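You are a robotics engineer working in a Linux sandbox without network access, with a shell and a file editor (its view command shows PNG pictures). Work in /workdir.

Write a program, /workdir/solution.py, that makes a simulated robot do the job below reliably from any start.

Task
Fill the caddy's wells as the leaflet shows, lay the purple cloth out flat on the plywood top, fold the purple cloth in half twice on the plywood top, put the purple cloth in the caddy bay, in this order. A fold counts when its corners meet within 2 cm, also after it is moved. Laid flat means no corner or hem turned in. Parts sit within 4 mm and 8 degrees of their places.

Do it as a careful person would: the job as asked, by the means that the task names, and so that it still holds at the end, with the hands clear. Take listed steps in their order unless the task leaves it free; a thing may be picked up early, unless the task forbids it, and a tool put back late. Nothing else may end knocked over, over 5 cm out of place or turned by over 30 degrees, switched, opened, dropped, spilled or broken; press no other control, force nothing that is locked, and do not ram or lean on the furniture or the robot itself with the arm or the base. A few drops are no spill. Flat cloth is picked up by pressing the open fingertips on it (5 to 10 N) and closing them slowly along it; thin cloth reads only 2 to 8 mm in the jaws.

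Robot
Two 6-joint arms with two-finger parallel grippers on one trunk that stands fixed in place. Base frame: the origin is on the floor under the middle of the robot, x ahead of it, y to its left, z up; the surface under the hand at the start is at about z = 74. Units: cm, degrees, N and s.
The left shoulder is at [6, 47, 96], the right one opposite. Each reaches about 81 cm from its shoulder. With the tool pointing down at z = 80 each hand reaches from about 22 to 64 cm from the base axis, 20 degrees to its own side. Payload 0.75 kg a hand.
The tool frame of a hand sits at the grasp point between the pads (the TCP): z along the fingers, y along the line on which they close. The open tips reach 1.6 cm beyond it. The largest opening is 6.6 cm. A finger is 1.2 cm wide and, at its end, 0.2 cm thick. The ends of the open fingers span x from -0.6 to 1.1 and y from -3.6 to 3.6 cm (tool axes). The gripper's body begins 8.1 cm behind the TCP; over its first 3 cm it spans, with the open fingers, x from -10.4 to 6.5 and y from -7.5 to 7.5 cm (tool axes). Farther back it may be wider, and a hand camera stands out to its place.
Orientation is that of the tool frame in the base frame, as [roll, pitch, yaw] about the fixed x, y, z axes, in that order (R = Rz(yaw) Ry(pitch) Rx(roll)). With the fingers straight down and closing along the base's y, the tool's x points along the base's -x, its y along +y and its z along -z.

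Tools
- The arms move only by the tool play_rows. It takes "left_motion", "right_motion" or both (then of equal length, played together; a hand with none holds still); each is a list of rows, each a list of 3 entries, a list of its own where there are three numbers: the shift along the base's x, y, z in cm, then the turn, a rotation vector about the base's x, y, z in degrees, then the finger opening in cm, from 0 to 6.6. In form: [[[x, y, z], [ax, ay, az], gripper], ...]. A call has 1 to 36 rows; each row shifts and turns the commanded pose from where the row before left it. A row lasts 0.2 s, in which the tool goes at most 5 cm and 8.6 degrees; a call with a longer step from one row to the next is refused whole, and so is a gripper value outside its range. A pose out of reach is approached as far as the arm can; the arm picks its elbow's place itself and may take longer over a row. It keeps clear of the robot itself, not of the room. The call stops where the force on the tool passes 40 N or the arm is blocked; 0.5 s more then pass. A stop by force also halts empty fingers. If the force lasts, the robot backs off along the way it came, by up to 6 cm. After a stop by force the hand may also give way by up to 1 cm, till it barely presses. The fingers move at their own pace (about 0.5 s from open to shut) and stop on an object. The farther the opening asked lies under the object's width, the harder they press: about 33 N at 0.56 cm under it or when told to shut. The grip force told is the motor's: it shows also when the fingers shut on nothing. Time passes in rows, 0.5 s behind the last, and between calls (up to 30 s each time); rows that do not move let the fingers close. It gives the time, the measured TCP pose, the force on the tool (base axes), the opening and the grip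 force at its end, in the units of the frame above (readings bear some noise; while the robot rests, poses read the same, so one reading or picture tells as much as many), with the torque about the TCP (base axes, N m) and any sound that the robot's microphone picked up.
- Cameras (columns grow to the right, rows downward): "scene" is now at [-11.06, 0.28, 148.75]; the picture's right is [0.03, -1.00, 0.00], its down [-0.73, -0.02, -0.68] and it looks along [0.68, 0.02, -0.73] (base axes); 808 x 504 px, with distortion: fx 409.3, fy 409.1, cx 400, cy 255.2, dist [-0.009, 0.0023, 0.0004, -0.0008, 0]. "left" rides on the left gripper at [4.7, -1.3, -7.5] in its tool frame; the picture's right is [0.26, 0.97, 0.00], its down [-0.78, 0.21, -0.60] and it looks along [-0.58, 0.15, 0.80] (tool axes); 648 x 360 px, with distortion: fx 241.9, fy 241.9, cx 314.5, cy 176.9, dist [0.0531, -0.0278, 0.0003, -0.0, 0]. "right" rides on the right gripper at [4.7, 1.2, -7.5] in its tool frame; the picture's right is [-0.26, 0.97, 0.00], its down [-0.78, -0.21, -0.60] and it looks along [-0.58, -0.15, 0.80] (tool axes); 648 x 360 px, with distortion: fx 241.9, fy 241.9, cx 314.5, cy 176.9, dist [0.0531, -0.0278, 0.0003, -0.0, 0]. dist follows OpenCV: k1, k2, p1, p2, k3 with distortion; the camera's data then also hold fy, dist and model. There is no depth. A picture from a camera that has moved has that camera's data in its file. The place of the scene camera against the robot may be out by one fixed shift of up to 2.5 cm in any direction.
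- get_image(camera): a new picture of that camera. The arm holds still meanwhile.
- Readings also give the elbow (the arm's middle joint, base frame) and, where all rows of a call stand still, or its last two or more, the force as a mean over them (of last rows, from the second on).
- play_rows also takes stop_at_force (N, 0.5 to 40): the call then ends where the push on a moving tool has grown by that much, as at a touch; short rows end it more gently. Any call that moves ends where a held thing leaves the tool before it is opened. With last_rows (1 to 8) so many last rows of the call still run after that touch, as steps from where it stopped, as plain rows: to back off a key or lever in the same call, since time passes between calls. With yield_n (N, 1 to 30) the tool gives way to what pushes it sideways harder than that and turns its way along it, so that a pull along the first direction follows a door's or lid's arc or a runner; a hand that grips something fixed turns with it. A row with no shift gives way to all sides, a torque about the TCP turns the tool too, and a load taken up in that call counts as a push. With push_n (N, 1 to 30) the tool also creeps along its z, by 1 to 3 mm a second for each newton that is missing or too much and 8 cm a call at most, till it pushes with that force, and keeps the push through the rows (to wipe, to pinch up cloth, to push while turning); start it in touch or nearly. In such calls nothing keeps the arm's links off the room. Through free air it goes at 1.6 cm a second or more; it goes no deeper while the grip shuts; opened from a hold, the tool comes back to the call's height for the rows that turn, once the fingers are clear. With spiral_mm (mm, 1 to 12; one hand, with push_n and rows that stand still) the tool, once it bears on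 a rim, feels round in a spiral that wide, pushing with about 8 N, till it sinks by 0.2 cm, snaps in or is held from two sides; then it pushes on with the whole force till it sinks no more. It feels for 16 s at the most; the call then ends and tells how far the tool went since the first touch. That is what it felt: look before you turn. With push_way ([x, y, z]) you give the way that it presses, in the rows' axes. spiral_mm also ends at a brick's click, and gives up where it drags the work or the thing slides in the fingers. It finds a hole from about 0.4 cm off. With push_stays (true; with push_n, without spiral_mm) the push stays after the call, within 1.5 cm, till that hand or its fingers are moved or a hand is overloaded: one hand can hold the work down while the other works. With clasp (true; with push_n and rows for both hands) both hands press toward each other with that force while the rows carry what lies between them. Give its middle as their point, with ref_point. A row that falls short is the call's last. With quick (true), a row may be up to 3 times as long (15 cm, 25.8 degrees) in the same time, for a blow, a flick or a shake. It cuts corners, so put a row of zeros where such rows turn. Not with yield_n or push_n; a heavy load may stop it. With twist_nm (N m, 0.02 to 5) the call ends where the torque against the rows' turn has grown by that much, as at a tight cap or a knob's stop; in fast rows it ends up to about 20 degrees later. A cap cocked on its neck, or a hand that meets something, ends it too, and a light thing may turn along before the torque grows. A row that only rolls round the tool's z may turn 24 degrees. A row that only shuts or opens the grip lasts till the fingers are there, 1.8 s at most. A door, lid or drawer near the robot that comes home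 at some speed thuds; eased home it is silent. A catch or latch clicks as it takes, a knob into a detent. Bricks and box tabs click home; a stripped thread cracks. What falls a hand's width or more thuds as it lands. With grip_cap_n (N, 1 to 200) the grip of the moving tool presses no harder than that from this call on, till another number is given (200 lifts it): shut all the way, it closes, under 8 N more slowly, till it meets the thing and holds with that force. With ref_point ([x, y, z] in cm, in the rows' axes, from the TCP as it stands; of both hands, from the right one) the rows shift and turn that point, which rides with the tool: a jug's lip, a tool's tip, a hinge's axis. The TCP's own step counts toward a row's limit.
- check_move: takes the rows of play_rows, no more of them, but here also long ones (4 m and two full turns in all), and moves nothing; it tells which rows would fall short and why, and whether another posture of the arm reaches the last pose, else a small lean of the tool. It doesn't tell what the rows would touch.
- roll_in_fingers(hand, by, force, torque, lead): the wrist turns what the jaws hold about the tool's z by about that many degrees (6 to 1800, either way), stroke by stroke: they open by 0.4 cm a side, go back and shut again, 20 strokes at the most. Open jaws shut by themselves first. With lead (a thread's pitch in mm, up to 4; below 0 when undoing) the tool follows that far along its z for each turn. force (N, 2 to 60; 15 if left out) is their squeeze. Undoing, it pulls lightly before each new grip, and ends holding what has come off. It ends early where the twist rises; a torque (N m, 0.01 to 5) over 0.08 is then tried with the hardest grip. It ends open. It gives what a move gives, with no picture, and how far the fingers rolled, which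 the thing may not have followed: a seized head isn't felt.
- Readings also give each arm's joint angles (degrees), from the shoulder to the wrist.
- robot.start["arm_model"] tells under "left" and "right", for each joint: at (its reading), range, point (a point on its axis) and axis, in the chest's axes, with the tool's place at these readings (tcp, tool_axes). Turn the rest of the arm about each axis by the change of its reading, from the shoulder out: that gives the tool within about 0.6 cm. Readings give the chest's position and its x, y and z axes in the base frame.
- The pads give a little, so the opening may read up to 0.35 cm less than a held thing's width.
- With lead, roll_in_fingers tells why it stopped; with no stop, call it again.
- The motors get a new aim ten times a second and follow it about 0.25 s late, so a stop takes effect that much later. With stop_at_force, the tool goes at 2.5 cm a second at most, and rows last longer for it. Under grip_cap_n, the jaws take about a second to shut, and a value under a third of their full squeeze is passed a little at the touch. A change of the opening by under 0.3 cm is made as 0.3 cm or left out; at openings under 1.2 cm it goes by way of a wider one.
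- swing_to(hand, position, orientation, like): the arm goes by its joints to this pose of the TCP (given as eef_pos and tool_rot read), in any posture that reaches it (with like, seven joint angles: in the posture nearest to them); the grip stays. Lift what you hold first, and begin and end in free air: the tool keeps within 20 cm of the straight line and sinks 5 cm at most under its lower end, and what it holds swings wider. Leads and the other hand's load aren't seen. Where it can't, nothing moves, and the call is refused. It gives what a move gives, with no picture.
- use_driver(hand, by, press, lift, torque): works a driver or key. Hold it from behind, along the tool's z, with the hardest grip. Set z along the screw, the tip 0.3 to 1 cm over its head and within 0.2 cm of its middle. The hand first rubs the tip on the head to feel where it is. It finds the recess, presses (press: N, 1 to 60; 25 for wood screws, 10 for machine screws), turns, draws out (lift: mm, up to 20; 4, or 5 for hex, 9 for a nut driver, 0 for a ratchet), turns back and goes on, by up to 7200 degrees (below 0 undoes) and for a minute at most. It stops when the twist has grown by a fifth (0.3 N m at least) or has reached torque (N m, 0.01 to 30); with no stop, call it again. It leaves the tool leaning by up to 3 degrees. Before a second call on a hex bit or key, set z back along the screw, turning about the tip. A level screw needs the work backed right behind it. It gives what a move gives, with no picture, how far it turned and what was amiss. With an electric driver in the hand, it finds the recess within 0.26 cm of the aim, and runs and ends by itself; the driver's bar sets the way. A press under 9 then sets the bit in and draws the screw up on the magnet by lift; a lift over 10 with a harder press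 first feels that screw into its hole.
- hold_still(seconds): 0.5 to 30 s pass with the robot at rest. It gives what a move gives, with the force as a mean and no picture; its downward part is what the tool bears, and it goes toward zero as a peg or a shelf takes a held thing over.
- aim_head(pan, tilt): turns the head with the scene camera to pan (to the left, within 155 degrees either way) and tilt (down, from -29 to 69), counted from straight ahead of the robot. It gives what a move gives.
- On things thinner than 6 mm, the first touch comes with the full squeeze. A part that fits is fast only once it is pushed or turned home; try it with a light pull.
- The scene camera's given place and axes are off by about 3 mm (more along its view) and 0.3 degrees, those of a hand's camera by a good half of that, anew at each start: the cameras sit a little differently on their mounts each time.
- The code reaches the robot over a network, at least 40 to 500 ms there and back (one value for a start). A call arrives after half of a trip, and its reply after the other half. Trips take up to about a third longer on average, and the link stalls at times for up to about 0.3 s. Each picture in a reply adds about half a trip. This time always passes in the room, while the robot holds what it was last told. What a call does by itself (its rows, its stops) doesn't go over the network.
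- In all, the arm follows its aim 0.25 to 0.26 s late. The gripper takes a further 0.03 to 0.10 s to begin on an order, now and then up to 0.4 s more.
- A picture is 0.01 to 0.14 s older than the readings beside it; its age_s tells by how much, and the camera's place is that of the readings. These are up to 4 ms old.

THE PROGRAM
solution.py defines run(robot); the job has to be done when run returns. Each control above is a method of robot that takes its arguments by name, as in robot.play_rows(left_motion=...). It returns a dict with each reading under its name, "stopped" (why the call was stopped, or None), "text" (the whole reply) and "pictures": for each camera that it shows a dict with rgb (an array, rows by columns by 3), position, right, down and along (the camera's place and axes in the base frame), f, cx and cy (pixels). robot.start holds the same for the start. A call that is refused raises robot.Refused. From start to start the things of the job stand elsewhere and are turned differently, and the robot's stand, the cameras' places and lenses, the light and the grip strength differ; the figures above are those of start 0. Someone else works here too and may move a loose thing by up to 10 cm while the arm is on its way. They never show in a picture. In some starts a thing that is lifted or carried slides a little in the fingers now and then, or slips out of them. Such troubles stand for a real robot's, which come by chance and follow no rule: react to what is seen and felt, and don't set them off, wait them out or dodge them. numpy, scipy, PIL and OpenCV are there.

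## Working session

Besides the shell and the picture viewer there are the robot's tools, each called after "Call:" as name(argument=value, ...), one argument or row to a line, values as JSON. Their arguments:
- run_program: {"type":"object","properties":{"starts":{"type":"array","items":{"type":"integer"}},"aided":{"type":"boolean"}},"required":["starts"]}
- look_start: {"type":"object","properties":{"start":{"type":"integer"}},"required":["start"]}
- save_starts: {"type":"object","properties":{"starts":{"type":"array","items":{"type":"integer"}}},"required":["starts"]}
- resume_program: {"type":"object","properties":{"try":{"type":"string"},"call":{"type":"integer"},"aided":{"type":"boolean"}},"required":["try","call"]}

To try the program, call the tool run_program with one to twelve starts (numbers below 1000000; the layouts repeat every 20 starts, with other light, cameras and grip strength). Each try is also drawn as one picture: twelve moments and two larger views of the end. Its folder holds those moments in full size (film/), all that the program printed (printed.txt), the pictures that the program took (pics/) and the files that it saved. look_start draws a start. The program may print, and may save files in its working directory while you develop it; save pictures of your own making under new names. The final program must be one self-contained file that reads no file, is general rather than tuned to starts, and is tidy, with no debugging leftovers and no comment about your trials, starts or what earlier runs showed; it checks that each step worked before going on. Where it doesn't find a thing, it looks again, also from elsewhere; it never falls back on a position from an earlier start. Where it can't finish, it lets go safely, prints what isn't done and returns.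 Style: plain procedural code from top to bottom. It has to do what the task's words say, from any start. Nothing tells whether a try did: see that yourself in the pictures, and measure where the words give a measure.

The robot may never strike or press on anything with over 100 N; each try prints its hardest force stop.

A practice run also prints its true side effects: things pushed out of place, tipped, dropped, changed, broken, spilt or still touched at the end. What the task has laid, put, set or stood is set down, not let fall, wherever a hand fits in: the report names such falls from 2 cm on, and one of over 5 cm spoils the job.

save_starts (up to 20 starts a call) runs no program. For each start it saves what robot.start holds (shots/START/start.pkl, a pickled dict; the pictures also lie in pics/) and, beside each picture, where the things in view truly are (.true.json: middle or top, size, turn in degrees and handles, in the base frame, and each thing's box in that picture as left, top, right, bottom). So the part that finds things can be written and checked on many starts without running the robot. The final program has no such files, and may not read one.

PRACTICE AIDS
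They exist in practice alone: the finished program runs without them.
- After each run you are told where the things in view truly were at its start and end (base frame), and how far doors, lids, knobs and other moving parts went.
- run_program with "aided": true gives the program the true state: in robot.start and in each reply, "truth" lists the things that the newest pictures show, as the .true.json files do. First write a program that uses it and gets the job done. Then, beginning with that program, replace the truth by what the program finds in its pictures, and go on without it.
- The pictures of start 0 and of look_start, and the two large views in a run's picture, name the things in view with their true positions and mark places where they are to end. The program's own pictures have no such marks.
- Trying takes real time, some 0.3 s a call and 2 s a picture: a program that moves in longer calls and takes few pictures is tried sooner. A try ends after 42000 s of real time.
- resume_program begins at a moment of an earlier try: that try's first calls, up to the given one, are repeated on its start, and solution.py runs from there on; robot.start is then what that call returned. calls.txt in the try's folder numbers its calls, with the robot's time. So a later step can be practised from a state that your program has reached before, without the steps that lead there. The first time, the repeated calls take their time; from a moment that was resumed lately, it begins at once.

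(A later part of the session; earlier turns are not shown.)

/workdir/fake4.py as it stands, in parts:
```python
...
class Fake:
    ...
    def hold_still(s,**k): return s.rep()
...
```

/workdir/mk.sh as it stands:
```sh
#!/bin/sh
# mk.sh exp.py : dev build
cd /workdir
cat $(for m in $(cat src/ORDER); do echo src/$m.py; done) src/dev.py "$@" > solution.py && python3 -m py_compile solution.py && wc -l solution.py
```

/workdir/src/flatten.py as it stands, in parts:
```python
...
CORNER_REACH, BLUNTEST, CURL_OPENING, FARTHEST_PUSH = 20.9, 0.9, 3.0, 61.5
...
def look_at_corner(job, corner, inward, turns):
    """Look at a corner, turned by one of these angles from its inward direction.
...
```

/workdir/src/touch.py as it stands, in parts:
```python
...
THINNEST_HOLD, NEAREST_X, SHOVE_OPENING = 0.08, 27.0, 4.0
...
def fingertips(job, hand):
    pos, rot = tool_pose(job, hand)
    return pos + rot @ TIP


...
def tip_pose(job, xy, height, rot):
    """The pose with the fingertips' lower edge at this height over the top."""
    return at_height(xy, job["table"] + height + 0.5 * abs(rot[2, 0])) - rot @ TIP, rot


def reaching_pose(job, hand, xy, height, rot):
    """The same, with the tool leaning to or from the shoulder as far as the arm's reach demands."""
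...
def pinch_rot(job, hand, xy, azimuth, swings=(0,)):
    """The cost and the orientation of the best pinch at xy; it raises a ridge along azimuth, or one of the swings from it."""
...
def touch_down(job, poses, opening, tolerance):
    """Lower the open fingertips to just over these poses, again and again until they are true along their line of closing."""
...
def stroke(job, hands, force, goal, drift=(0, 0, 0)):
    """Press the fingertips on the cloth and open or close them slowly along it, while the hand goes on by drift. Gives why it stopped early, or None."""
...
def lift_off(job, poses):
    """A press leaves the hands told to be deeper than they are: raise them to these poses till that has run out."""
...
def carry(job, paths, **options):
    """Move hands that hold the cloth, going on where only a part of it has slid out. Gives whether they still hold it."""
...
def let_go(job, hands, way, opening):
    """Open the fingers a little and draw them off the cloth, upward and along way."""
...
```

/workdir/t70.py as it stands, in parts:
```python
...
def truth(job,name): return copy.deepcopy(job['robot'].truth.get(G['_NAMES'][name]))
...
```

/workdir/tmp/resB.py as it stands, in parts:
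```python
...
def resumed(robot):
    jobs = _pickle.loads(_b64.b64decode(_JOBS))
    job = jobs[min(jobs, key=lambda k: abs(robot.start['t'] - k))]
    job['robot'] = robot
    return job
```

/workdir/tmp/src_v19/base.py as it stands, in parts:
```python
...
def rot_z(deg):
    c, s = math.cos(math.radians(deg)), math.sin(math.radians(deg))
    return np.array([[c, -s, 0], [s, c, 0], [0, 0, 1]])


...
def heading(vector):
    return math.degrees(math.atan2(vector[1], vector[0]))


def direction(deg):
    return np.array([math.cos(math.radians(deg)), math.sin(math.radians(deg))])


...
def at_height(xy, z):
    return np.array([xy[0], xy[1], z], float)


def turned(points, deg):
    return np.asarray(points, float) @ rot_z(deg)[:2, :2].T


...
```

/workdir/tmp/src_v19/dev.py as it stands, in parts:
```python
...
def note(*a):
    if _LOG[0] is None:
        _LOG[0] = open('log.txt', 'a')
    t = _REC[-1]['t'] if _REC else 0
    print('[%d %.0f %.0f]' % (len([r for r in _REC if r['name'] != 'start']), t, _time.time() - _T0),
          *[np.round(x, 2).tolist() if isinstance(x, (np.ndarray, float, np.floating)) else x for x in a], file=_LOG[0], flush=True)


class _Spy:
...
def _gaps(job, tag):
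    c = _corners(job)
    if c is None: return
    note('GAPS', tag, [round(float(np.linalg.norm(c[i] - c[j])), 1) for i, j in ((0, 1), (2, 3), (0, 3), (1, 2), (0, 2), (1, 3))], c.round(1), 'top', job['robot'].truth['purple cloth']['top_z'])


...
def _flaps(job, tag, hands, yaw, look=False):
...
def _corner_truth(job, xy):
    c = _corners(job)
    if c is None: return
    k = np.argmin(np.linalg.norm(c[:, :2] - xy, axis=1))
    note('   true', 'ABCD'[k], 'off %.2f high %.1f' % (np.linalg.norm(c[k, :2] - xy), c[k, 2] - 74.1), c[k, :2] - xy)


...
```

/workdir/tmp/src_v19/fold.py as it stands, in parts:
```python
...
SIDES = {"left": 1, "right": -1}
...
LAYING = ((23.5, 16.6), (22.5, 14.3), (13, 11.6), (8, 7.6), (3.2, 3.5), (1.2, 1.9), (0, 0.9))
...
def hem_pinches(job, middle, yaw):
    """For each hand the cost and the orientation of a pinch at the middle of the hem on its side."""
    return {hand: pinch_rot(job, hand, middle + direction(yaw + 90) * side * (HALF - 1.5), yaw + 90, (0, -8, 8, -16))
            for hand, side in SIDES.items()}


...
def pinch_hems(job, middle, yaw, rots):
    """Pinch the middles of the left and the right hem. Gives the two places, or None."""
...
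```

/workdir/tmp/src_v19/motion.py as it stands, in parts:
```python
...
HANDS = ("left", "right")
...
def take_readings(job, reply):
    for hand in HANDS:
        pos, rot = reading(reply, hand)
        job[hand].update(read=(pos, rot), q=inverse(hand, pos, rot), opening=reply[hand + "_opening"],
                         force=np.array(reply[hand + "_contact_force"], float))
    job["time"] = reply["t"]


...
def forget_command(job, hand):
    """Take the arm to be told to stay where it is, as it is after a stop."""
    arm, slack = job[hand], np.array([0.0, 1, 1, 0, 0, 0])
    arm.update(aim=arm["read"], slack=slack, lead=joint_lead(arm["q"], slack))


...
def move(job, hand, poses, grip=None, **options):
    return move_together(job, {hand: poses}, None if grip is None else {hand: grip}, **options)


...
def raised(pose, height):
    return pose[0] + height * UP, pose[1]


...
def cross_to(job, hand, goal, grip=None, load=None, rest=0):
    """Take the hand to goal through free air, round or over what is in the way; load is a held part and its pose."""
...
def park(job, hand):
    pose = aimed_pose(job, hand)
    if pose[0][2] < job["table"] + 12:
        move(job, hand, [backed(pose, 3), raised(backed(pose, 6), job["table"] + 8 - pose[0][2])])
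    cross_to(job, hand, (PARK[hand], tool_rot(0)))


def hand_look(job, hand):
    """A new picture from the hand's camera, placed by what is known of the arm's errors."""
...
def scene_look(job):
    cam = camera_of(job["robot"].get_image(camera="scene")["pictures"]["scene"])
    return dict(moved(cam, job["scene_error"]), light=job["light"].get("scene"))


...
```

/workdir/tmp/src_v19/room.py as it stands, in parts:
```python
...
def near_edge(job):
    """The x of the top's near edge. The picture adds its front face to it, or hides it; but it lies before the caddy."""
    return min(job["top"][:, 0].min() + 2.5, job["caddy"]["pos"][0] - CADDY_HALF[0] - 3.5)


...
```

```bash
cd /workdir && cat exp_v1.py; echo ------; cat exp_v2.py | head -60; echo -----; cat src/motion.py
```

```text
DEV_LIMIT = 3000


def stepped_fold(job, middle, yaw):
    rots = {hand: rot for hand, (_, rot) in hem_pinches(job, middle, yaw).items()}
    park(job, "left")
    spots = pinch_hems(job, middle, yaw, rots)
    line = spots["left"] - spots["right"]
    centre, half = (spots["left"] + spots["right"]) / 2, np.linalg.norm(line) / 2 + 0.15
    end = np.array([max(NEAREST_X + 1.5 + abs(rots["right"][2, 0]), near_edge(job) + 1.5), centre[1] + 1])
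    out = end + [LAYING[0][0], 0]
    stops = [(centre, heading(line), h) for h in (5, 9, 11.5, 13, 14, 15, 16.6)]
    stops += [(centre + (out - centre) * s, heading(line) + (90 - heading(line)) * s, 16.6) for s in (0.33, 0.66)]
    stops += [(end + [short, 0], 90, height) for short, height in LAYING]
    for xy, along, height in stops:
        paths = {hand: [reaching_pose(job, hand, xy + side * half * direction(along), height, rot_z(along - heading(line)) @ rots[hand])] for hand, side in SIDES.items()}
        carry(job, paths, step=2.8, rest=1)
        _flaps(job, "step %.1f" % height, HANDS, 0)
    let_go(job, HANDS, 0.8 * direction(180), 2.0)
    _gaps(job, 'fold1')


def run(robot):
    robot = _Spy(robot)
    first = robot.hold_still(seconds=0.5)
    job = resumed(robot)
    take_readings(job, first)
    for hand in HANDS:
        forget_command(job, hand)
    stepped_fold(job, np.array([33.61232492, 16.70117204]), 11.0)
------


DEV_LIMIT = 3000


def lift_test(job, top, step, quick=False):
    rots = {hand: aimed_pose(job, hand)[1] for hand in HANDS}
    spots = {hand: fingertips(job, hand)[:2] for hand in HANDS}
    line = spots["left"] - spots["right"]
    centre, half = (spots["left"] + spots["right"]) / 2, np.linalg.norm(line) / 2 + 0.15
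    end = np.array([max(NEAREST_X + 1.5 + abs(rots["right"][2, 0]), near_edge(job) + 1.5), centre[1] + 1])
    stops = [(centre, heading(line), top)] + [(end + [short, 0], 90, height) for short, height in LAYING]
    paths = {hand: [reaching_pose(job, hand, xy + side * half * direction(along), height, rot_z(along - heading(line)) @ rots[hand])
                    for xy, along, height in stops] for hand, side in SIDES.items()}
    carry(job, {hand: path[:1] for hand, path in paths.items()}, step=step, turn=8.3, rest=2)
    _flaps(job, "lifted", HANDS, 0)
    carry(job, {hand: path[1:3] for hand, path in paths.items()}, step=2.8, rest=1)
    _flaps(job, "hang 1", HANDS, 0)
    carry(job, {hand: path[3:] for hand, path in paths.items()}, step=2.2, rest=1)
    _flaps(job, "laid 1", HANDS, 0)
    let_go(job, HANDS, 0.8 * direction(180), 2.0)
    _gaps(job, 'fold1')


def run(robot):
    robot = _Spy(robot)
    first = robot.hold_still(seconds=0.5)
    job = resumed(robot)
    take_readings(job, first)
    lift_test(job, 23, 4.8)
-----


# ------------------------------------------------------------------ moving

HANDS = ("left", "right")
PARK = {"left": np.array([28.0, 58.0, 106.0]), "right": np.array([28.0, -62.0, 106.0])}
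FULL_OPEN, LONGEST_REACH = 6.6, 59.6
TIP = np.array([0.65, 0.0, 1.55])


def take_readings(job, reply):
    for hand in HANDS:
        pos, rot = reading(reply, hand)
        job[hand].update(read=(pos, rot), q=inverse(hand, pos, rot), opening=reply[hand + "_opening"],
                         force=np.array(reply[hand + "_contact_force"], float))
    job["time"] = reply["t"]


def new_job(robot):
    job = {"robot": robot, "table": 74.0, "light": {}, "loose": {}, "seated": set(), "leaflet": None}
    for hand in HANDS:
        pos, rot = reading(robot.start, hand)
        cam = camera_of(robot.start["pictures"][hand])
        job[hand] = {"grip": FULL_OPEN, "errors": np.zeros(len(ERROR_SPREAD)), "sightings": [],
                     "mount": (rot.T @ (cam["pos"] - pos), cam["axes"] @ rot)}
    take_readings(job, robot.start)
    for hand in HANDS:
        forget_command(job, hand)
    return job


def tool_pose(job, hand):
    return true_pose(hand, job[hand]["errors"], job[hand]["q"])


def aimed_pose(job, hand):
    return true_pose(hand, job[hand]["errors"], inverse(hand, *job[hand]["aim"]))


def joints_at(job, hand, pos, rot):
    return joints_for(hand, job[hand]["errors"], np.asarray(pos, float), rot)


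def joint_lead(q, slack):
    """How far beyond q the joints must be told to go, against their load and their friction; slack is the way each last turned."""
    dip, roll, bend = np.radians([q[1] + q[2] - 90, q[3], q[4]])
    on_elbow = 1.2 * np.cos(dip) + 0.23 * (np.cos(dip) * np.cos(bend) - np.sin(dip) * np.sin(bend) * np.cos(roll))
    on_shoulder = 0.68 * math.sin(math.radians(q[1] + ELBOW_OFFSET)) + on_elbow / 3
    return slack * [0.12, 0.12 + 0.72 * abs(on_shoulder), 0.32, 0.1, 0.15, 0.15] - [0, 1.3 * on_shoulder, 0.39 * on_elbow, 0, 0, 0]


def forget_command(job, hand):
    """Take the arm to be told to stay where it is, as it is after a stop."""
    arm, slack = job[hand], np.array([0.0, 1, 1, 0, 0, 0])
    arm.update(aim=arm["read"], slack=slack, lead=joint_lead(arm["q"], slack))


def led_rows(arm, hand, rows, moving):
    """The rows to send so that the arm follows the given ones, each with the arm's state after it.

    A move gets one more row in front, which takes up the joints' friction."""
    aims = [arm["aim"]]
    for shift, turn, _ in rows:
        aims.append((aims[-1][0] + shift, rot_vec(turn) @ aims[-1][1]))
    joints = np.array([inverse(hand, *aim) for aim in aims])
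    steps = [(k + 1, joints[k + 1] - joints[k], row[2]) for k, row in enumerate(rows)]
    slack, lead = arm["slack"], arm["lead"]
    command = forward(hand, joints[0] + lead)
    sent = []
    for k, turning, grip in [(0, *steps[0][1:])] * moving + steps:
        slack = np.clip(slack + turning / 0.05, -1, 1)
        lacking = (joint_lead(joints[k], slack) - lead) * moving
        for share in (1.0, 0.6, 0.3, 0.0):
            pos, rot = forward(hand, joints[k] + lead + share * lacking)
            shift, turn = pos - command[0], vec_rot(rot @ command[1].T)
            excess = max(np.linalg.norm(shift) / 4.97, np.linalg.norm(turn) / 8.55, 1.0)
            if excess == 1.0:
                break
        lead, command = lead + share * lacking, (pos, rot)
        sent.append(([(shift / excess).round(4).tolist(), (turn / excess).round(4).tolist(), float(grip)],
                     {"aim": aims[k], "slack": slack, "lead": lead, "grip": grip}))
    return sent


def play_together(job, motions, **options):
    """Play rows on one or both hands and keep track of where they are aimed. Gives why it stopped early, or None."""
    moving = any(np.any(shift) or np.any(turn) for rows in motions.values() for shift, turn, _ in rows)
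    sent = {hand: led_rows(job[hand], hand, rows, moving) for hand, rows in motions.items()}
    for first in range(0, len(next(iter(sent.values()))), 36):
        chunks = {hand: steps[first:first + 36] for hand, steps in sent.items()}
        reply = job["robot"].play_rows(**options, **{hand + "_motion": [row for row, _ in steps] for hand, steps in chunks.items()})
        take_readings(job, reply)
        job["text"] = reply["text"]  # DEV
        stopped = reply["stopped"] or ("out of reach" if "out of reach" in reply["text"] else None)
        for hand, steps in chunks.items():
            arm = job[hand]
            arm.update(steps[-1][1])
            if "push_n" in options:
                arm["aim"] = (at_height(arm["aim"][0], arm["read"][0][2]), arm["aim"][1])
            if stopped or np.linalg.norm(arm["aim"][0] - arm["read"][0]) > 6.0:
                if not stopped: note("ASTRAY", hand, arm["aim"][0], arm["read"][0])  # DEV
                forget_command(job, hand)
        if stopped:
            note("STOPPED", list(motions), stopped[:90], [(tool_pose(job, h)[0].round(1), job[h]["force"]) for h in motions])
            return stopped
    return None


def play(job, hand, rows, **options):
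    return play_together(job, {hand: rows}, **options)


def still_rows(grip, count):
    return [(np.zeros(3), np.zeros(3), grip)] * count


def leg_poses(hand, start_q, goal_q, count):
    """Poses along a straight line of the TCP, the tool turning as the joints would, kept within the arm's reach."""
    start, goal = forward(hand, start_q)[0], forward(hand, goal_q)[0]
    poses = []
    for share in np.arange(1, count + 1) / count:
        rot = forward(hand, start_q + (goal_q - start_q) * share)[1]
        pos = start + (goal - start) * share
        wrist = pos - rot[:, 2] * HAND_LENGTH - SHOULDER[hand]
        poses.append((pos - unit(wrist) * max(0.0, np.linalg.norm(wrist) - LONGEST_REACH), rot))
    return poses


def leg_rows(hand, aim, goal_q, count, grip):
    poses = [aim] + leg_poses(hand, inverse(hand, *aim), goal_q, count)
    return [(b[0] - a[0], vec_rot(b[1] @ a[1].T), grip) for a, b in zip(poses, poses[1:])], poses[-1]


def move_together(job, paths, grips=None, step=4.0, turn=7.5, rest=0, **options):
    """Take one or both tools through lists of true poses, leg by leg, with at most step cm and turn degrees a row."""
    grips = {hand: job[hand]["grip"] for hand in paths} | (grips or {})
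    aims = {hand: job[hand]["aim"] for hand in paths}
    motions = {hand: [] for hand in paths}
    for goals in zip(*paths.values()):
        joints = {hand: joints_at(job, hand, *goal) for hand, goal in zip(paths, goals)}
        count = 1
        while True:
            legs = {hand: leg_rows(hand, aims[hand], joints[hand], count, grips[hand]) for hand in paths}
            excess = max(max(np.linalg.norm(shift) / step, np.linalg.norm(swing) / turn)
                         for rows, _ in legs.values() for shift, swing, _ in rows)
            if excess <= 1.0 or count > 200:
                break
            count = max(count + 1, int(count * excess))
        for hand, (rows, aim) in legs.items():
            motions[hand] += rows
            aims[hand] = aim
    return play_together(job, {hand: rows + still_rows(grips[hand], rest) for hand, rows in motions.items()}, **options)


def move(job, hand, poses, grip=None, **options):
    return move_together(job, {hand: poses}, None if grip is None else {hand: grip}, **options)


def set_grip(job, hand, grip, rows=2, **options):
    return play(job, hand, still_rows(grip, rows), **options)


def resync(job, hands, gain=1.0):
    """Count further moves from where the resting hands have got to, which takes out their lag."""
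    for hand in hands:
        (pos, rot), (read_pos, read_rot) = job[hand]["aim"], job[hand]["read"]
        job[hand]["aim"] = (pos + gain * (read_pos - pos), rot_vec(gain * vec_rot(read_rot @ rot.T)) @ rot)


def arrive(job, poses, tolerance, tries=3, **options):
    """Bring the hands to these poses, correcting until they are within tolerance of them in the level."""
    for _ in range(tries):
        stopped = move_together(job, {hand: [pose] for hand, pose in poses.items()}, rest=2, **options)
        miss = max(np.linalg.norm((tool_pose(job, hand)[0] - pose[0])[:2]) for hand, pose in poses.items())
        note("arrive", [(tool_pose(job, hand)[0] - pose[0]).round(2).tolist() for hand, pose in poses.items()])
        resync(job, poses, 0.8)
        if miss < tolerance or stopped:
            break
    return miss


def raised(pose, height):
    return pose[0] + height * UP, pose[1]


def backed(pose, distance):
    return pose[0] - distance * pose[1][:, 2], pose[1]


def run_up(job, hand, pose, onward):
    """A pose short of this one, from which every joint arrives turning the way that it will go on."""
    q = joints_at(job, hand, *pose)
    way = joints_at(job, hand, *onward) - q
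    return true_pose(hand, job[hand]["errors"], q - np.where(way > -0.05, 1, -1) * np.maximum(np.abs(way), 0.4))


def withdraw(job, hand, poses, step=2.5):
    """Take the hand out into free air, and make sure that it has got there."""
    move(job, hand, poses, step=step, rest=2)
    short = np.linalg.norm(aimed_pose(job, hand)[0] - tool_pose(job, hand)[0])
    note("withdrawn", tool_pose(job, hand)[0] - aimed_pose(job, hand)[0])
    resync(job, [hand])
    if short > 0.6:
        move(job, hand, poses[-1:], rest=1)


def joint_path(job, hand, start, goal):
    """Poses from start to goal along which every joint turns evenly."""
    first, last = joints_at(job, hand, *start), joints_at(job, hand, *goal)
    probes = [forward(hand, first + (last - first) * share) for share in np.linspace(0, 1, 9)]
    count = max(max(np.linalg.norm(b[0] - a[0]) / 4.2, np.linalg.norm(vec_rot(b[1] @ a[1].T)) / 7.6)
                for a, b in zip(probes, probes[1:])) * 8
    shares = np.linspace(0, 1, int(count) + 2)[1:]
    return [true_pose(hand, job[hand]["errors"], first + (last - first) * share) for share in shares]


def path_clearance(job, poses, points, without=None):
    placed = np.array([pos + points @ rot.T for pos, rot in poses])
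    return np.minimum(clearance(job, placed, without), ground_clearance(job, placed)).min(1)


def path_margin(job, poses, points, without):
    """By how much a path keeps its distance from things: 2 cm, or less near its ends if they lie nearer."""
    poses = poses[:1] + [pose for a, b in zip(poses, poses[1:]) for pose in (((a[0] + b[0]) / 2, a[1]), b)]
    room = path_clearance(job, poses, points, without)
    places = np.array([pos for pos, _ in poses])
    wanted = [room[end] + 0.15 * np.linalg.norm(places - places[end], axis=1) for end in (0, -1)]
    return np.min(room + 0.15 - np.minimum(np.minimum(*wanted), 2.0))


def cross_to(job, hand, goal, grip=None, load=None, rest=0):
    """Take the hand to goal through free air, round or over what is in the way; load is a held part and its pose."""
    points = hand_points(job[hand]["opening"] if load else FULL_OPEN)
    if load:
        points = np.vstack([points] + [load[1] + piece_corners(piece) @ load[2].T for piece in PARTS[load[0]]])
    start = aimed_pose(job, hand)
    halfway = true_pose(hand, job[hand]["errors"], (joints_at(job, hand, *start) + joints_at(job, hand, *goal)) / 2)
    best = (-np.inf,)
    for back, up, ends in ((0, 0, 0), (0, 2, 0), (0, 3, 2), (5, 3, 0), (4, 8, 4), (10, 4, 0), (10, 10, 7), (16, 8, 3)):
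        middle = (np.maximum(halfway[0] + [-back, 0, up], [24, -np.inf, 0]), halfway[1])
        stops = [start] + [raised(start, ends)] * (ends > 0) + [middle] * (up > 0) + [raised(goal, ends)] * (ends > 0) + [goal]
        poses = [pose for a, b in zip(stops, stops[1:]) for pose in joint_path(job, hand, a, b)]
        margin = path_margin(job, [start] + poses, points, load and load[0]) - 0.01 * (back + up + ends)
        best = max(best, (margin, poses), key=lambda choice: choice[0])
        if margin > -0.05:
            break
    if up: note("cross", hand, back, up, best[0])  # DEV
    return move(job, hand, best[1], grip, step=4.8, turn=8.3, rest=rest)


def park(job, hand):
    pose = aimed_pose(job, hand)
    if pose[0][2] < job["table"] + 12:
        move(job, hand, [backed(pose, 3), raised(backed(pose, 6), job["table"] + 8 - pose[0][2])])
    cross_to(job, hand, (PARK[hand], tool_rot(0)))


def hand_look(job, hand):
    """A new picture from the hand's camera, placed by what is known of the arm's errors."""
    arm = job[hand]
    cam = camera_of(job["robot"].get_image(camera=hand)["pictures"][hand])
    rot = cam["axes"].T @ arm["mount"][1]
    pos = cam["pos"] - rot @ arm["mount"][0]
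    arm.update(read=(pos, rot), q=inverse(hand, pos, rot))
    cam.update(hidden=finger_mask(cam, pos, rot, arm["opening"]), q=arm["q"], hand=hand, light=job["light"].get(hand))
    return placed_camera(job, cam)


def placed_camera(job, cam):
    arm = job[cam["hand"]]
    pos, axes = true_camera(cam["hand"], arm["errors"], cam["q"], arm["mount"])
    return dict(cam, pos=pos, axes=axes)


def scene_look(job):
    cam = camera_of(job["robot"].get_image(camera="scene")["pictures"]["scene"])
    return dict(moved(cam, job["scene_error"]), light=job["light"].get("scene"))


def viewing_pose(job, hand, target, distance, rot):
    """The tool pose at which the hand's camera sees target clear of the fingers."""
    eye = job[hand]["mount"][0]
    return np.asarray(target, float) - rot @ (unit([-0.3, -0.08 * eye[1], 0.95]) * distance + eye), rot
```

```bash
cd /workdir && cat > exp_w0.py <<'EOF'


DEV_LIMIT = 3000


def arch(job, corner, inward, inset, wide, narrow, force=8):
    way = direction(inward)
    centre = corner + way * (inset + wide / 2)
    cost, rot = pinch_rot(job, "left", centre, inward + 90, (0, -8, 8))
    note('ARCH', cost, rot[:, 2])
    pose = tip_pose(job, centre, 0, rot)
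    cross_to(job, "left", raised(pose, 6), wide)
    touch_down(job, {"left": pose}, wide, 0.12)
    drift = at_height(way * (wide - narrow) / 2, 0)
    stroke(job, ["left"], force, narrow, -drift)
    hand_look(job, "left"); scene_look(job)
    outer = fingertips(job, 'left')[:2] - way * job['left']['opening'] / 2
    note('ARCHED opening', job['left']['opening'], 'outer from corner', turned(outer - corner, -inward), 'top', job['robot'].truth['purple cloth']['top_z']); _corner_truth(job, outer)
    stroke(job, ["left"], force, wide, drift)
    lift_off(job, {"left": raised(pose, 3)})
    move(job, "left", [raised(pose, 8)])


def test_fold(job, middle, yaw):
    rots = {hand: rot for hand, (_, rot) in hem_pinches(job, middle, yaw).items()}
    park(job, "left")
    spots = pinch_hems(job, middle, yaw, rots)
    line = spots["left"] - spots["right"]
    centre, half = (spots["left"] + spots["right"]) / 2, np.linalg.norm(line) / 2 + 0.15
    end = np.array([max(NEAREST_X + 1.5 + abs(rots["right"][2, 0]), near_edge(job) + 1.5), centre[1] + 1])
    stops = [(centre, heading(line), LAYING[0][1])] + [(end + [short, 0], 90, height) for short, height in LAYING]
    paths = {hand: [reaching_pose(job, hand, xy + side * half * direction(along), height, rot_z(along - heading(line)) @ rots[hand])
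                    for xy, along, height in stops] for hand, side in SIDES.items()}
    for a, b, tag in ((0, 2, 'lifted'), (2, 3, 'hang 1'), (3, 4, 'landed'), (4, 9, 'laid 1')):
        carry(job, {hand: path[a:b] for hand, path in paths.items()}, step=2.8 if a < 3 else 2.2, rest=1)
        _flaps(job, tag, HANDS, 0)
    let_go(job, HANDS, 0.8 * direction(180), 2.0)
    _gaps(job, 'fold1')


def begin(robot):
    robot = _Spy(robot)
    first = robot.hold_still(seconds=0.5)
    job = resumed(robot)
    take_readings(job, first)
    for hand in HANDS:
        forget_command(job, hand)
    return job
EOF
cat > exp_w1.py <<'EOF'


def run(robot):
    job = begin(robot)
    middle, yaw = np.array([33.61232492, 16.70117204]), 11.0
    facing = yaw + 45
    sight = look_at_corner(job, middle + CORNER_REACH * direction(facing), facing + 180, range(-90, 91, 15))
    arch(job, sight[0], sight[1], 0.9, 6.0, 1.5)
    look_at_corner(job, sight[0], sight[1], range(-90, 91, 15))
    test_fold(job, middle, yaw)
EOF
./mk.sh tmp/resB.py exp_w0.py exp_w1.py
```

```text
3309 solution.py
```

Call:
resume_program(
  try="050_start155",
  call=400,
  aided=true,
)

```text
start 155: the program crashed; ended at 864 s after 20 calls; force stops 0; side effects: none; picture: runs/056_start155/film.png
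truly, at the start (base frame, cm): wax tin middle [23.5, -53.4, 76.4], turned 83.0 degrees; pocket lube can middle [28.8, -39.9, 79.6], turned -173.0 degrees; tyre sealant bottle middle [49.7, -50.3, 78.6], turned 140.0 degrees; chrome polish bottle middle [44.2, -39.8, 78.9], turned -99.0 degrees; visor spray bottle middle [51.2, -35.8, 79.0], turned 10.0 degrees; touch-up paint bottle middle [27.0, -30.3, 77.4], turned -88.0 degrees; spare bulb case middle [55.4, -43.7, 76.9], turned -121.0 degrees; purple cloth middle [36.0, 13.9, 76.1], its own corners [[31.0, 13.5, 74.1], [34.5, 4.4, 74.1], [29.8, 14.0, 76.4], [45.8, 21.8, 74.1]], 19% lying open; plywood top top [51.0, -5.0, 74.0], turned -90.0 degrees; caddy bay top [29.6, -15.0, 74.4], turned -90.0 degrees; care kit caddy middle [36.0, -15.0, 75.5], turned -90.0 degrees; leaflet middle [71.9, -16.2, 87.3], turned -87.0 degrees
truly, at the end (base frame, cm): wax tin middle [48.9, -8.6, 76.8], turned -131.0 degrees; pocket lube can middle [49.3, -15.7, 80.0], turned -162.0 degrees; tyre sealant bottle middle [49.3, -22.2, 79.0], turned -91.0 degrees; chrome polish bottle middle [42.6, -8.1, 79.3], turned -90.0 degrees; visor spray bottle middle [42.9, -14.0, 79.4], turned -65.0 degrees; touch-up paint bottle middle [42.9, -18.7, 77.8], turned -43.0 degrees; spare bulb case middle [42.8, -23.1, 77.3], turned -90.0 degrees; purple cloth middle [36.6, 18.5, 74.2], its own corners [[53.3, 7.0, 74.1], [25.2, 1.6, 74.1], [19.6, 30.5, 74.1], [47.0, 33.6, 74.2]], 94% lying open; plywood top top [51.0, -5.0, 74.0], turned -90.0 degrees; caddy bay top [29.7, -14.9, 74.4], turned -90.0 degrees; care kit caddy middle [36.1, -14.9, 75.5], turned -90.0 degrees; leaflet middle [71.9, -16.2, 87.3], turned -87.0 degrees
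Traceback (most recent call last):
  File "solution.py", line 3309, in run
    test_fold(job, middle, yaw)
    ~~~~~~~~~^^^^^^^^^^^^^^^^^^
  File "solution.py", line 3279, in test_fold
    line = spots["left"] - spots["right"]
           ~~~~~^^^^^^^^
TypeError: 'NoneType' object is not subscriptable
```

```bash
cd /workdir && cat runs/056_start155/log.txt | cut -c1-220; ls runs/056_start155/pics; grep -n "FLAT\|SURVEY\|SEE" runs/050_start155/log.txt | tail -8 | cut -c1-250; head -12 runs/051_start155/log.txt | cut -c1-200
```

```text
[3 832 4] corner [45.44, 33.75] -121.49 short 0.26 view 60.0 True
[3 832 4]    true D off 0.31 high 0.0 [-0.26, 0.18]
[3 832 4] ARCH 0.14 [0.0, 0.0, -1.0]
[6 838 9] touch [[0.23, -0.03, 0.63]]
[9 841 21] ARCHED opening 1.46 outer from corner [1.41, 0.7] top 76.1
[9 841 21]    true D off 0.84 high -0.1 [-0.03, 0.84]
[11 846 36] lifted [[0.5, -0.1, -1.6]]
[12 847 38] lifted [[-0.3, 0.2, -0.3]]
[15 851 41] corner [46.19, 34.43] -115.31 short 0.43 view 90.0 True
[15 851 41]    true D off 0.23 high 0.1 [-0.12, -0.2]
[18 860 47] hem right nan 14.67 [nan, nan] width nan
[20 864 50] hem left nan 16.15 [16.94, 16.65] width nan
450_left.json
450_left.png
453_left.json
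453_left.png
458_left.json
458_left.png
459_scene.json
459_scene.png
465_left.json
465_left.png
468_right.json
468_right.png
470_left.json
470_left.png
154:[241 1250 903] SEE 0.36 36.61 0 open 0.37 top 76.2 [[62.8, 42.0, 74.7], [52.0, 44.9, 74.3], [26.9, 43.5, 74.7], [46.3, 44.0, 74.3]] sides [16.6, 11.2, 25.1, 19.4]
158:[247 1267 930] SEE 0.34 35.94 0 open 0.36 top 76.2 [[68.6, 8.1, 74.7], [57.5, 6.9, 74.3], [34.1, -1.8, 74.6], [52.4, 4.7, 74.3]] sides [16.6, 11.2, 25.0, 19.4]
162:[253 1283 962] SEE 0.35 34.89 1 open 0.37 top 76.7 [[58.0, 43.7, 74.8], [46.9, 42.9, 74.3], [26.3, 31.3, 75.6], [41.7, 41.0, 74.3]] sides [16.5, 11.1, 23.7, 18.2]
166:[259 1299 991] SEE 0.37 36.68 0 open 0.37 top 76.6 [[51.0, -3.9, 74.9], [46.6, 5.9, 74.3], [30.2, 24.8, 75.2], [43.4, 10.7, 74.3]] sides [16.5, 10.8, 25.0, 19.3]
170:[265 1316 1015] SEE 0.36 35.84 1 open 0.38 top 76.8 [[78.4, 45.2, 74.7], [67.9, 46.1, 74.4], [43.8, 37.8, 75.6], [62.1, 43.3, 74.3]] sides [16.4, 10.5, 25.5, 19.2]
174:[271 1332 1039] SEE 0.36 36.23 0 open 0.38 top 76.6 [[79.4, 22.1, 74.8], [68.9, 21.7, 74.4], [44.9, 12.4, 75.2], [63.3, 18.5, 74.3]] sides [16.5, 10.5, 25.8, 19.4]
178:[277 1348 1062] SEE 0.38 34.66 1 open 0.4 top 77.1 [[58.4, 47.3, 74.9], [47.5, 46.8, 74.4], [27.6, 33.8, 76.1], [44.1, 42.4, 74.6]] sides [15.1, 10.9, 23.8, 18.7]
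182:[283 1364 1080] SEE 0.37 36.51 2 open 0.38 top 76.7 [[54.5, 1.5, 74.9], [50.0, 11.3, 74.3], [32.7, 29.5, 75.5], [45.4, 14.8, 74.3]] sides [16.1, 10.8, 25.1, 19.5]
[4 839 126] hem right -14.45 14.78 [-14.75, -14.69] width 29.23
[6 844 129] hem left -14.64 15.29 [14.71, 14.83] width 29.93
[6 844 129] SPOT right [36.48, 3.57] to corners [14.36, 14.51, 31.74, 31.58]
[6 844 129] SPOT left [31.49, 30.11] to corners [31.64, 31.95, 15.24, 14.21]
[8 848 133] touch [[0.16, 0.12, 0.57], [0.03, -0.11, 0.42]]
[9 850 137] touch [[0.03, 0.08, 0.6], [0.13, -0.05, 0.38]]
[10 851 141] touch [[-0.13, -0.06, 0.55], [0.03, 0.08, 0.7]]
[11 853 145] touch [[-0.04, 0.01, 0.57], [-0.05, -0.07, 0.42]]
[12 862 174] gathered [([31.76, 29.92, 74.52], 0.67, [-2.3, 1.7, 16.0]), ([36.65, 4.17, 74.26], 0.67, [-3.7, -6.8, 12.6])]
[12 862 174] FLAPS gathered 1 left tip [31.8, 29.9, 74.5] hold 0.67 C[-13.3, 1.6, 0.0] D[12.5, 1.5, 0.0] top 75.7
[12 862 174] FLAPS gathered 1 right tip [36.6, 4.2, 74.3] hold 0.67 A[12.9, -1.8, 0.0] B[-12.9, -1.8, 0.0] top 75.7
[13 864 178] lifted [[-0.0, 0.1, -0.5], [0.4, 0.2, -0.2]]
```

```bash
cd /workdir && python3 -c "
from PIL import Image
ims=[Image.open('runs/056_start155/pics/%s.png'%n).convert('RGB') for n in ('453_left','458_left','465_left')]
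s=Image.open('runs/056_start155/pics/459_scene.png').convert('RGB').crop((130,130,346,250)).resize((648,360),Image.LANCZOS)
o=Image.new('RGB',(1296,720))
for k,i in enumerate(ims+[s]): o.paste(i,(648*(k%2),360*(k//2)))
o.save('tmp/a.png')"
```

```text
(no output)
```

View /workdir/tmp/a.png

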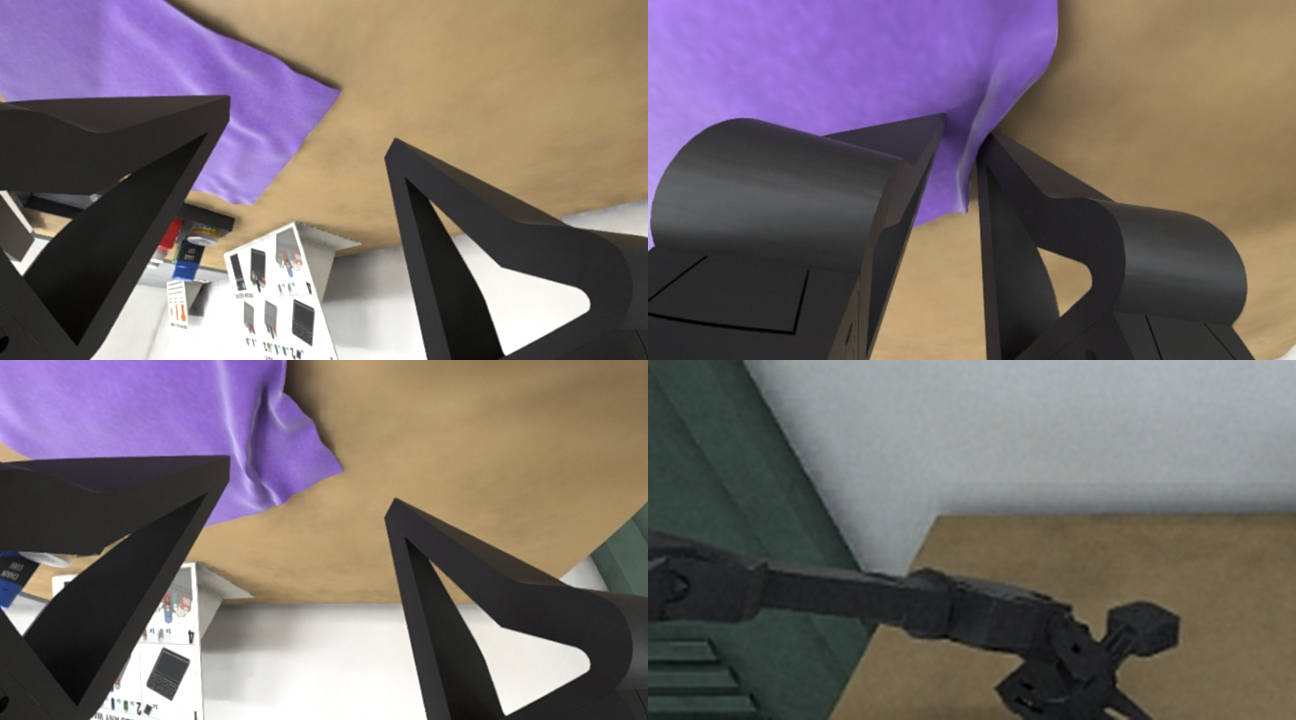

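```bash
cd /workdir && for r in 041_start107 041_start115 044_start140 044_start141 044_start142 044_start145 045_start154 045_start155 045_start156 045_start157 045_start158 045_start160 045_start163 044_start149; do echo == $r; grep "FLAPS hang 1\|FLAPS laid 1\|GAPS fold1" runs/$r/log.txt | tail -5 | cut -c1-200 | sed 's/^\[[0-9]* [0-9]* [0-9]*\] //'; done; grep "FLAPS step" runs/051_start155/log.txt | grep left | cut -c1-170
```

```text
== 041_start107
FLAPS hang 1 left tip [51.6, 37.8, 89.1] hold 0.16 A[0.0, 0.6, 1.6] D[0.0, 0.8, 1.9] top 90.3
FLAPS hang 1 right tip [51.1, 11.1, 88.1] hold 0.2 B[-2.8, 0.1, 1.3] C[1.2, -1.9, 1.2] top 90.3
FLAPS laid 1 left tip [28.9, 38.1, 74.9] hold 0.16 A[12.7, 1.0, 0.0] D[13.3, 0.7, 0.0] top 76.5
FLAPS laid 1 right tip [28.8, 11.2, 75.1] hold 0.2 B[12.2, -1.3, 0.4] C[13.1, -1.8, 2.4] top 76.5
GAPS fold1 [29.0, 29.4, 0.7, 2.3, 29.7, 28.7] [[41.6, 39.0, 74.1], [41.1, 10.0, 74.4], [42.0, 9.4, 76.4], [42.2, 38.7, 74.1]] top 76.4
== 041_start115
FLAPS hang 1 left tip [51.2, 29.0, 89.2] hold 0.24 A[-0.7, 1.1, 1.2] D[-0.9, -1.4, 2.0] top 90.2
FLAPS hang 1 right tip [50.8, 1.6, 87.7] hold 0.22 B[-0.9, -0.2, 1.6] C[-1.1, -0.4, 0.3] top 90.2
FLAPS laid 1 left tip [28.7, 29.2, 75.2] hold 0.24 A[13.1, 0.9, 0.3] D[11.6, -0.7, 0.5] top 76.1
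FLAPS laid 1 right tip [29.2, 1.5, 74.5] hold 0.22 B[12.7, -0.7, 0.2] C[13.0, -1.1, 0.1] top 76.1
GAPS fold1 [29.0, 28.0, 2.2, 0.5, 29.4, 27.6] [[41.8, 30.0, 74.3], [42.1, 1.0, 74.3], [42.4, 0.6, 74.2], [40.3, 28.5, 74.7]] top 75.3
== 044_start140
FLAPS hang 1 left tip [51.2, 33.1, 89.1] hold 0.22 A[-2.3, 1.5, 1.6] B[-1.7, 0.2, 2.3] top 90.4
FLAPS hang 1 right tip [50.9, 6.5, 88.3] hold 0.22 C[-1.1, -1.2, 0.9] D[1.4, -0.9, 1.2] top 90.4
FLAPS laid 1 left tip [28.9, 33.1, 74.9] hold 0.22 A[13.0, 1.4, 1.1] B[11.8, -0.1, 0.8] top 76.1
FLAPS laid 1 right tip [28.7, 6.7, 75.1] hold 0.22 C[12.9, -1.9, 0.0] D[13.1, -1.9, 0.3] top 76.1
GAPS fold1 [1.9, 0.3, 29.7, 28.2, 29.7, 28.2] [[42.0, 34.5, 75.2], [40.8, 33.0, 74.9], [41.7, 4.8, 74.1], [41.8, 4.8, 74.4]] top 75.4
== 044_start141
FLAPS hang 1 left tip [53.3, 32.1, 89.2] hold 0.22 B[2.5, 1.2, 2.1] C[-0.3, 1.6, 1.8] top 90.4
FLAPS hang 1 right tip [52.9, 6.0, 88.4] hold 0.19 A[2.4, -1.7, 1.1] D[2.0, -0.6, 0.9] top 90.4
FLAPS laid 1 left tip [30.6, 32.2, 75.1] hold 0.22 B[13.1, 1.0, 0.9] C[12.5, 1.2, 0.2] top 76.2
FLAPS laid 1 right tip [30.5, 5.8, 75.0] hold 0.19 A[13.0, -2.3, 0.6] D[12.5, -2.0, 0.4] top 76.2
GAPS fold1 [29.7, 29.5, 0.6, 1.0, 29.9, 29.3] [[43.5, 3.5, 74.7], [43.7, 33.2, 75.1], [43.1, 33.4, 74.3], [43.1, 3.9, 74.4]] top 75.5
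== 044_start142
FLAPS hang 1 left tip [51.8, 42.1, 88.9] hold 0.19 A[-1.2, 1.1, 1.8] B[-1.5, 0.4, 1.4] top 90.3
FLAPS hang 1 right tip [51.4, 16.1, 88.8] hold 0.19 C[0.9, -0.8, 1.4] D[3.9, -0.4, 3.0] top 90.3
FLAPS laid 1 left tip [29.3, 42.2, 75.1] hold 0.19 A[13.1, 1.2, 0.6] B[12.7, 0.8, 0.2] top 76.4
FLAPS laid 1 right tip [29.2, 16.0, 75.4] hold 0.19 C[12.3, -2.7, 0.3] D[12.6, -1.9, 1.3] top 76.4
GAPS fold1 [0.7, 1.3, 29.3, 29.7, 30.1, 28.9] [[42.4, 43.4, 74.7], [41.9, 43.0, 74.4], [41.4, 13.3, 74.4], [41.8, 14.1, 75.3]] top 75.6
== 044_start145
FLAPS hang 1 left tip [51.5, 40.6, 88.9] hold 0.22 A[-1.3, 0.7, 1.3] D[0.1, 0.4, 1.3] top 90.1
FLAPS hang 1 right tip [51.0, 14.5, 88.3] hold 0.23 B[2.0, -1.5, 2.2] C[2.7, -2.3, 1.8] top 90.1
FLAPS laid 1 left tip [29.2, 41.1, 75.0] hold 0.22 A[12.8, 0.5, 0.2] D[13.3, 0.6, 0.5] top 76.1
FLAPS laid 1 right tip [29.2, 14.4, 75.0] hold 0.23 B[10.5, -2.6, 0.0] C[13.0, -2.3, 0.0] top 76.1
GAPS fold1 [29.8, 29.5, 0.5, 2.5, 29.4, 29.9] [[42.1, 41.5, 74.3], [39.6, 11.8, 74.1], [42.1, 12.1, 74.1], [42.5, 41.6, 74.6]] top 76.3
== 045_start154
FLAPS hang 1 left tip [51.9, 40.9, 89.0] hold 0.22 B[-1.3, 1.1, 1.6] C[-1.2, 0.5, 1.4] top 90.3
FLAPS hang 1 right tip [51.3, 14.8, 88.5] hold 0.2 A[-0.5, -2.0, 0.8] D[4.1, -0.9, 5.4] top 90.3
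FLAPS laid 1 left tip [29.3, 41.0, 75.0] hold 0.24 B[13.0, 0.9, 0.0] C[13.6, 0.5, 0.1] top 76.5
FLAPS laid 1 right tip [29.2, 15.1, 75.4] hold 0.22 A[12.6, -2.9, 0.0] D[9.9, -2.4, 0.2] top 76.5
GAPS fold1 [29.7, 29.1, 2.6, 0.7, 29.3, 29.5] [[41.8, 12.2, 74.1], [42.2, 41.9, 74.1], [42.8, 41.5, 74.2], [39.2, 12.6, 74.3]] top 76.4
== 045_start155
FLAPS hang 1 left tip [51.4, 28.1, 89.6] hold 0.22 C[-2.2, 2.3, 2.0] D[-2.0, 0.5, 3.2] top 90.7
FLAPS hang 1 right tip [50.6, 1.0, 87.4] hold 0.25 A[1.8, 0.1, 0.5] B[1.6, 0.9, 0.6] top 90.7
FLAPS laid 1 left tip [28.8, 28.4, 75.1] hold 0.22 C[12.6, 1.6, 0.1] D[11.6, -0.1, 0.1] top 76.1
FLAPS laid 1 right tip [28.5, 1.1, 74.5] hold 0.25 A[13.3, -1.0, 0.1] B[13.4, -0.9, 0.0] top 76.1
GAPS fold1 [0.2, 2.0, 28.0, 29.4, 29.6, 27.8] [[42.1, 0.3, 74.2], [42.2, 0.5, 74.1], [41.4, 29.9, 74.2], [40.3, 28.2, 74.2]] top 75.4
== 045_start156
FLAPS hang 1 left tip [51.6, 39.4, 89.2] hold 0.21 A[0.3, 1.9, 1.9] D[-0.1, 0.8, 1.9] top 90.7
FLAPS hang 1 right tip [51.2, 13.5, 88.6] hold 0.22 B[1.7, -1.4, 1.5] C[0.6, -1.4, 0.7] top 90.7
FLAPS laid 1 left tip [28.9, 39.5, 75.0] hold 0.21 A[13.1, 1.7, 0.1] D[12.4, 1.6, 0.0] top 76.3
FLAPS laid 1 right tip [28.9, 13.6, 75.2] hold 0.22 B[13.2, -2.0, 0.7] C[13.2, -2.2, 0.0] top 76.3
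GAPS fold1 [29.6, 29.7, 0.6, 0.6, 29.8, 29.5] [[42.1, 41.2, 74.2], [42.3, 11.6, 74.7], [42.3, 11.4, 74.1], [41.5, 41.1, 74.1]] top 75.3
== 045_start157
FLAPS hang 1 left tip [54.7, 32.6, 89.1] hold 0.2 A[-2.6, 0.7, 1.7] B[-1.8, -0.7, 3.0] top 90.1
FLAPS hang 1 right tip [54.3, 5.8, 88.1] hold 0.23 C[1.6, -1.0, 0.7] D[-0.8, -1.3, 0.8] top 90.1
FLAPS laid 1 left tip [32.3, 32.7, 75.1] hold 0.2 A[12.5, 0.8, 0.0] B[12.7, 0.6, 0.0] top 76.1
FLAPS laid 1 right tip [32.0, 6.0, 75.0] hold 0.23 C[12.9, -2.4, 0.6] D[12.6, -2.4, 0.0] top 76.1
GAPS fold1 [0.3, 0.7, 29.8, 29.5, 29.7, 29.6] [[44.7, 33.5, 74.1], [44.9, 33.3, 74.1], [44.8, 3.8, 74.7], [44.5, 3.7, 74.1]] top 75.6
== 045_start158
FLAPS hang 1 left tip [51.5, 34.3, 89.0] hold 0.2 A[-1.2, 1.2, 1.5] D[-1.1, 1.1, 1.4] top 90.2
FLAPS hang 1 right tip [51.3, 7.6, 88.7] hold 0.22 B[-3.9, -0.1, 1.9] C[1.4, -1.4, 1.4] top 90.2
FLAPS laid 1 left tip [28.8, 34.3, 75.0] hold 0.2 A[12.9, 1.5, 0.0] D[13.5, 1.2, 0.1] top 76.1
FLAPS laid 1 right tip [28.6, 7.8, 75.2] hold 0.22 B[11.5, -0.2, 0.0] C[13.3, -1.9, 0.2] top 76.1
GAPS fold1 [28.3, 29.5, 0.6, 2.5, 29.9, 27.9] [[41.9, 35.8, 74.1], [40.2, 7.6, 74.1], [42.0, 5.9, 74.3], [42.4, 35.4, 74.2]] top 75.3
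== 045_start160
FLAPS hang 1 left tip [51.3, 31.9, 89.0] hold 0.23 C[-0.9, 1.6, 1.7] D[-3.7, 1.0, 2.3] top 90.4
FLAPS hang 1 right tip [51.1, 4.8, 87.9] hold 0.25 A[-2.1, -0.7, 0.8] B[-1.2, -0.3, 1.6] top 90.4
FLAPS laid 1 left tip [28.9, 31.9, 74.9] hold 0.23 C[13.1, 1.3, 0.6] D[12.7, 1.4, 0.0] top 76.1
FLAPS laid 1 right tip [28.6, 5.2, 75.0] hold 0.25 A[12.9, -1.7, 0.0] B[12.7, -1.1, 0.2] top 76.1
GAPS fold1 [0.7, 0.6, 29.8, 29.1, 29.7, 29.2] [[41.5, 3.5, 74.1], [41.3, 4.1, 74.3], [42.0, 33.2, 74.6], [41.6, 33.3, 74.1]] top 75.2
== 045_start163
FLAPS hang 1 left tip [51.4, 37.5, 89.2] hold 0.23 B[-1.2, 0.5, 1.8] C[-0.9, 1.0, 1.5] top 90.4
FLAPS hang 1 right tip [51.2, 10.9, 88.8] hold 0.23 A[0.6, -1.8, 1.9] D[2.6, -1.0, 2.6] top 90.4
FLAPS laid 1 left tip [28.9, 37.6, 75.1] hold 0.23 B[12.7, 1.1, 0.0] C[13.2, 1.2, 0.5] top 76.3
FLAPS laid 1 right tip [28.8, 10.9, 75.1] hold 0.23 A[12.7, -2.0, 0.0] D[13.0, -1.9, 0.3] top 76.3
GAPS fold1 [29.8, 29.8, 0.4, 0.7, 29.9, 29.7] [[41.4, 8.9, 74.1], [41.6, 38.7, 74.1], [42.1, 38.8, 74.6], [41.7, 9.0, 74.4]] top 75.4
== 044_start149
FLAPS hang 1 left tip [51.4, 39.7, 88.6] hold 0.21 A[-0.5, 1.4, 1.0] B[-0.9, 1.3, 1.2] top 89.9
FLAPS hang 1 right tip [51.6, 13.4, 88.6] hold 0.23 C[0.4, -1.7, 0.4] D[1.6, -1.1, 0.9] top 89.9
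FLAPS laid 1 left tip [29.1, 39.7, 74.8] hold 0.21 A[13.4, 1.6, 0.4] B[12.7, 1.3, 0.1] top 76.0
FLAPS laid 1 right tip [29.3, 13.5, 75.5] hold 0.23 C[12.9, -2.2, 0.0] D[13.1, -1.8, 0.9] top 76.0
GAPS fold1 [0.8, 0.8, 29.6, 29.7, 30.0, 29.3] [[42.5, 41.3, 74.5], [41.8, 41.0, 74.2], [42.3, 11.3, 74.1], [42.5, 11.7, 74.8]] top 75.4
[14 865 181] FLAPS step 5.0 left tip [31.6, 30.2, 79.0] hold 0.22 C[-12.1, -1.1, 0.0] D[11.1, 3.3, 0.0] top 79.9
[15 867 185] FLAPS step 9.0 left tip [31.6, 30.2, 82.9] hold 0.22 C[-9.0, -0.3, 0.0] D[7.7, 3.0, 0.0] top 83.8
[16 868 188] FLAPS step 11.5 left tip [31.7, 30.3, 85.3] hold 0.22 C[-6.2, 0.2, 0.0] D[5.6, 2.1, 0.0] top 86.3
[17 869 190] FLAPS step 13.0 left tip [31.7, 30.2, 86.9] hold 0.22 C[-4.8, 0.7, 0.0] D[3.0, 1.4, 0.0] top 87.9
[18 871 193] FLAPS step 14.0 left tip [31.6, 30.3, 87.9] hold 0.22 C[-2.6, 1.0, 0.1] D[-1.9, -1.0, 1.6] top 88.8
[19 872 195] FLAPS step 15.0 left tip [31.7, 30.2, 89.0] hold 0.22 C[-1.2, 1.5, 1.0] D[-0.8, -0.4, 2.6] top 89.9
[20 873 199] FLAPS step 16.6 left tip [31.6, 30.1, 90.5] hold 0.22 C[-1.1, 1.4, 2.5] D[-0.8, -0.5, 4.1] top 91.4
[21 875 204] FLAPS step 16.6 left tip [38.2, 30.7, 90.6] hold 0.22 C[-1.5, 1.1, 2.7] D[-1.0, -0.7, 4.3] top 91.6
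[22 877 208] FLAPS step 16.6 left tip [45.1, 31.0, 90.7] hold 0.22 C[-1.7, 1.4, 2.8] D[-1.4, -0.5, 4.4] top 91.7
[23 878 212] FLAPS step 16.6 left tip [52.2, 31.2, 90.6] hold 0.22 C[-1.5, 1.3, 2.8] D[-1.3, -0.6, 4.4] top 91.6
[24 880 216] FLAPS step 14.3 left tip [51.3, 31.2, 88.4] hold 0.22 C[-2.0, 1.5, 0.6] D[-1.7, -0.4, 2.2] top 89.4
[25 882 222] FLAPS step 11.6 left tip [41.7, 31.3, 85.6] hold 0.22 C[5.2, 1.3, 0.0] D[4.1, -0.1, 0.3] top 86.5
[26 883 227] FLAPS step 7.6 left tip [36.6, 31.3, 81.7] hold 0.22 C[9.6, 1.4, 0.0] D[8.6, -0.1, 0.1] top 82.6
[27 885 232] FLAPS step 3.5 left tip [32.0, 31.4, 77.6] hold 0.22 C[12.1, 1.3, 0.0] D[11.0, -0.1, 0.1] top 78.5
[28 886 237] FLAPS step 1.9 left tip [30.0, 31.5, 75.9] hold 0.22 C[12.4, 1.3, 0.0] D[11.4, -0.1, 0.1] top 76.8
[29 888 240] FLAPS step 0.9 left tip [28.7, 31.5, 75.0] hold 0.22 C[12.7, 1.5, 0.0] D[11.7, 0.0, 0.1] top 75.9
```

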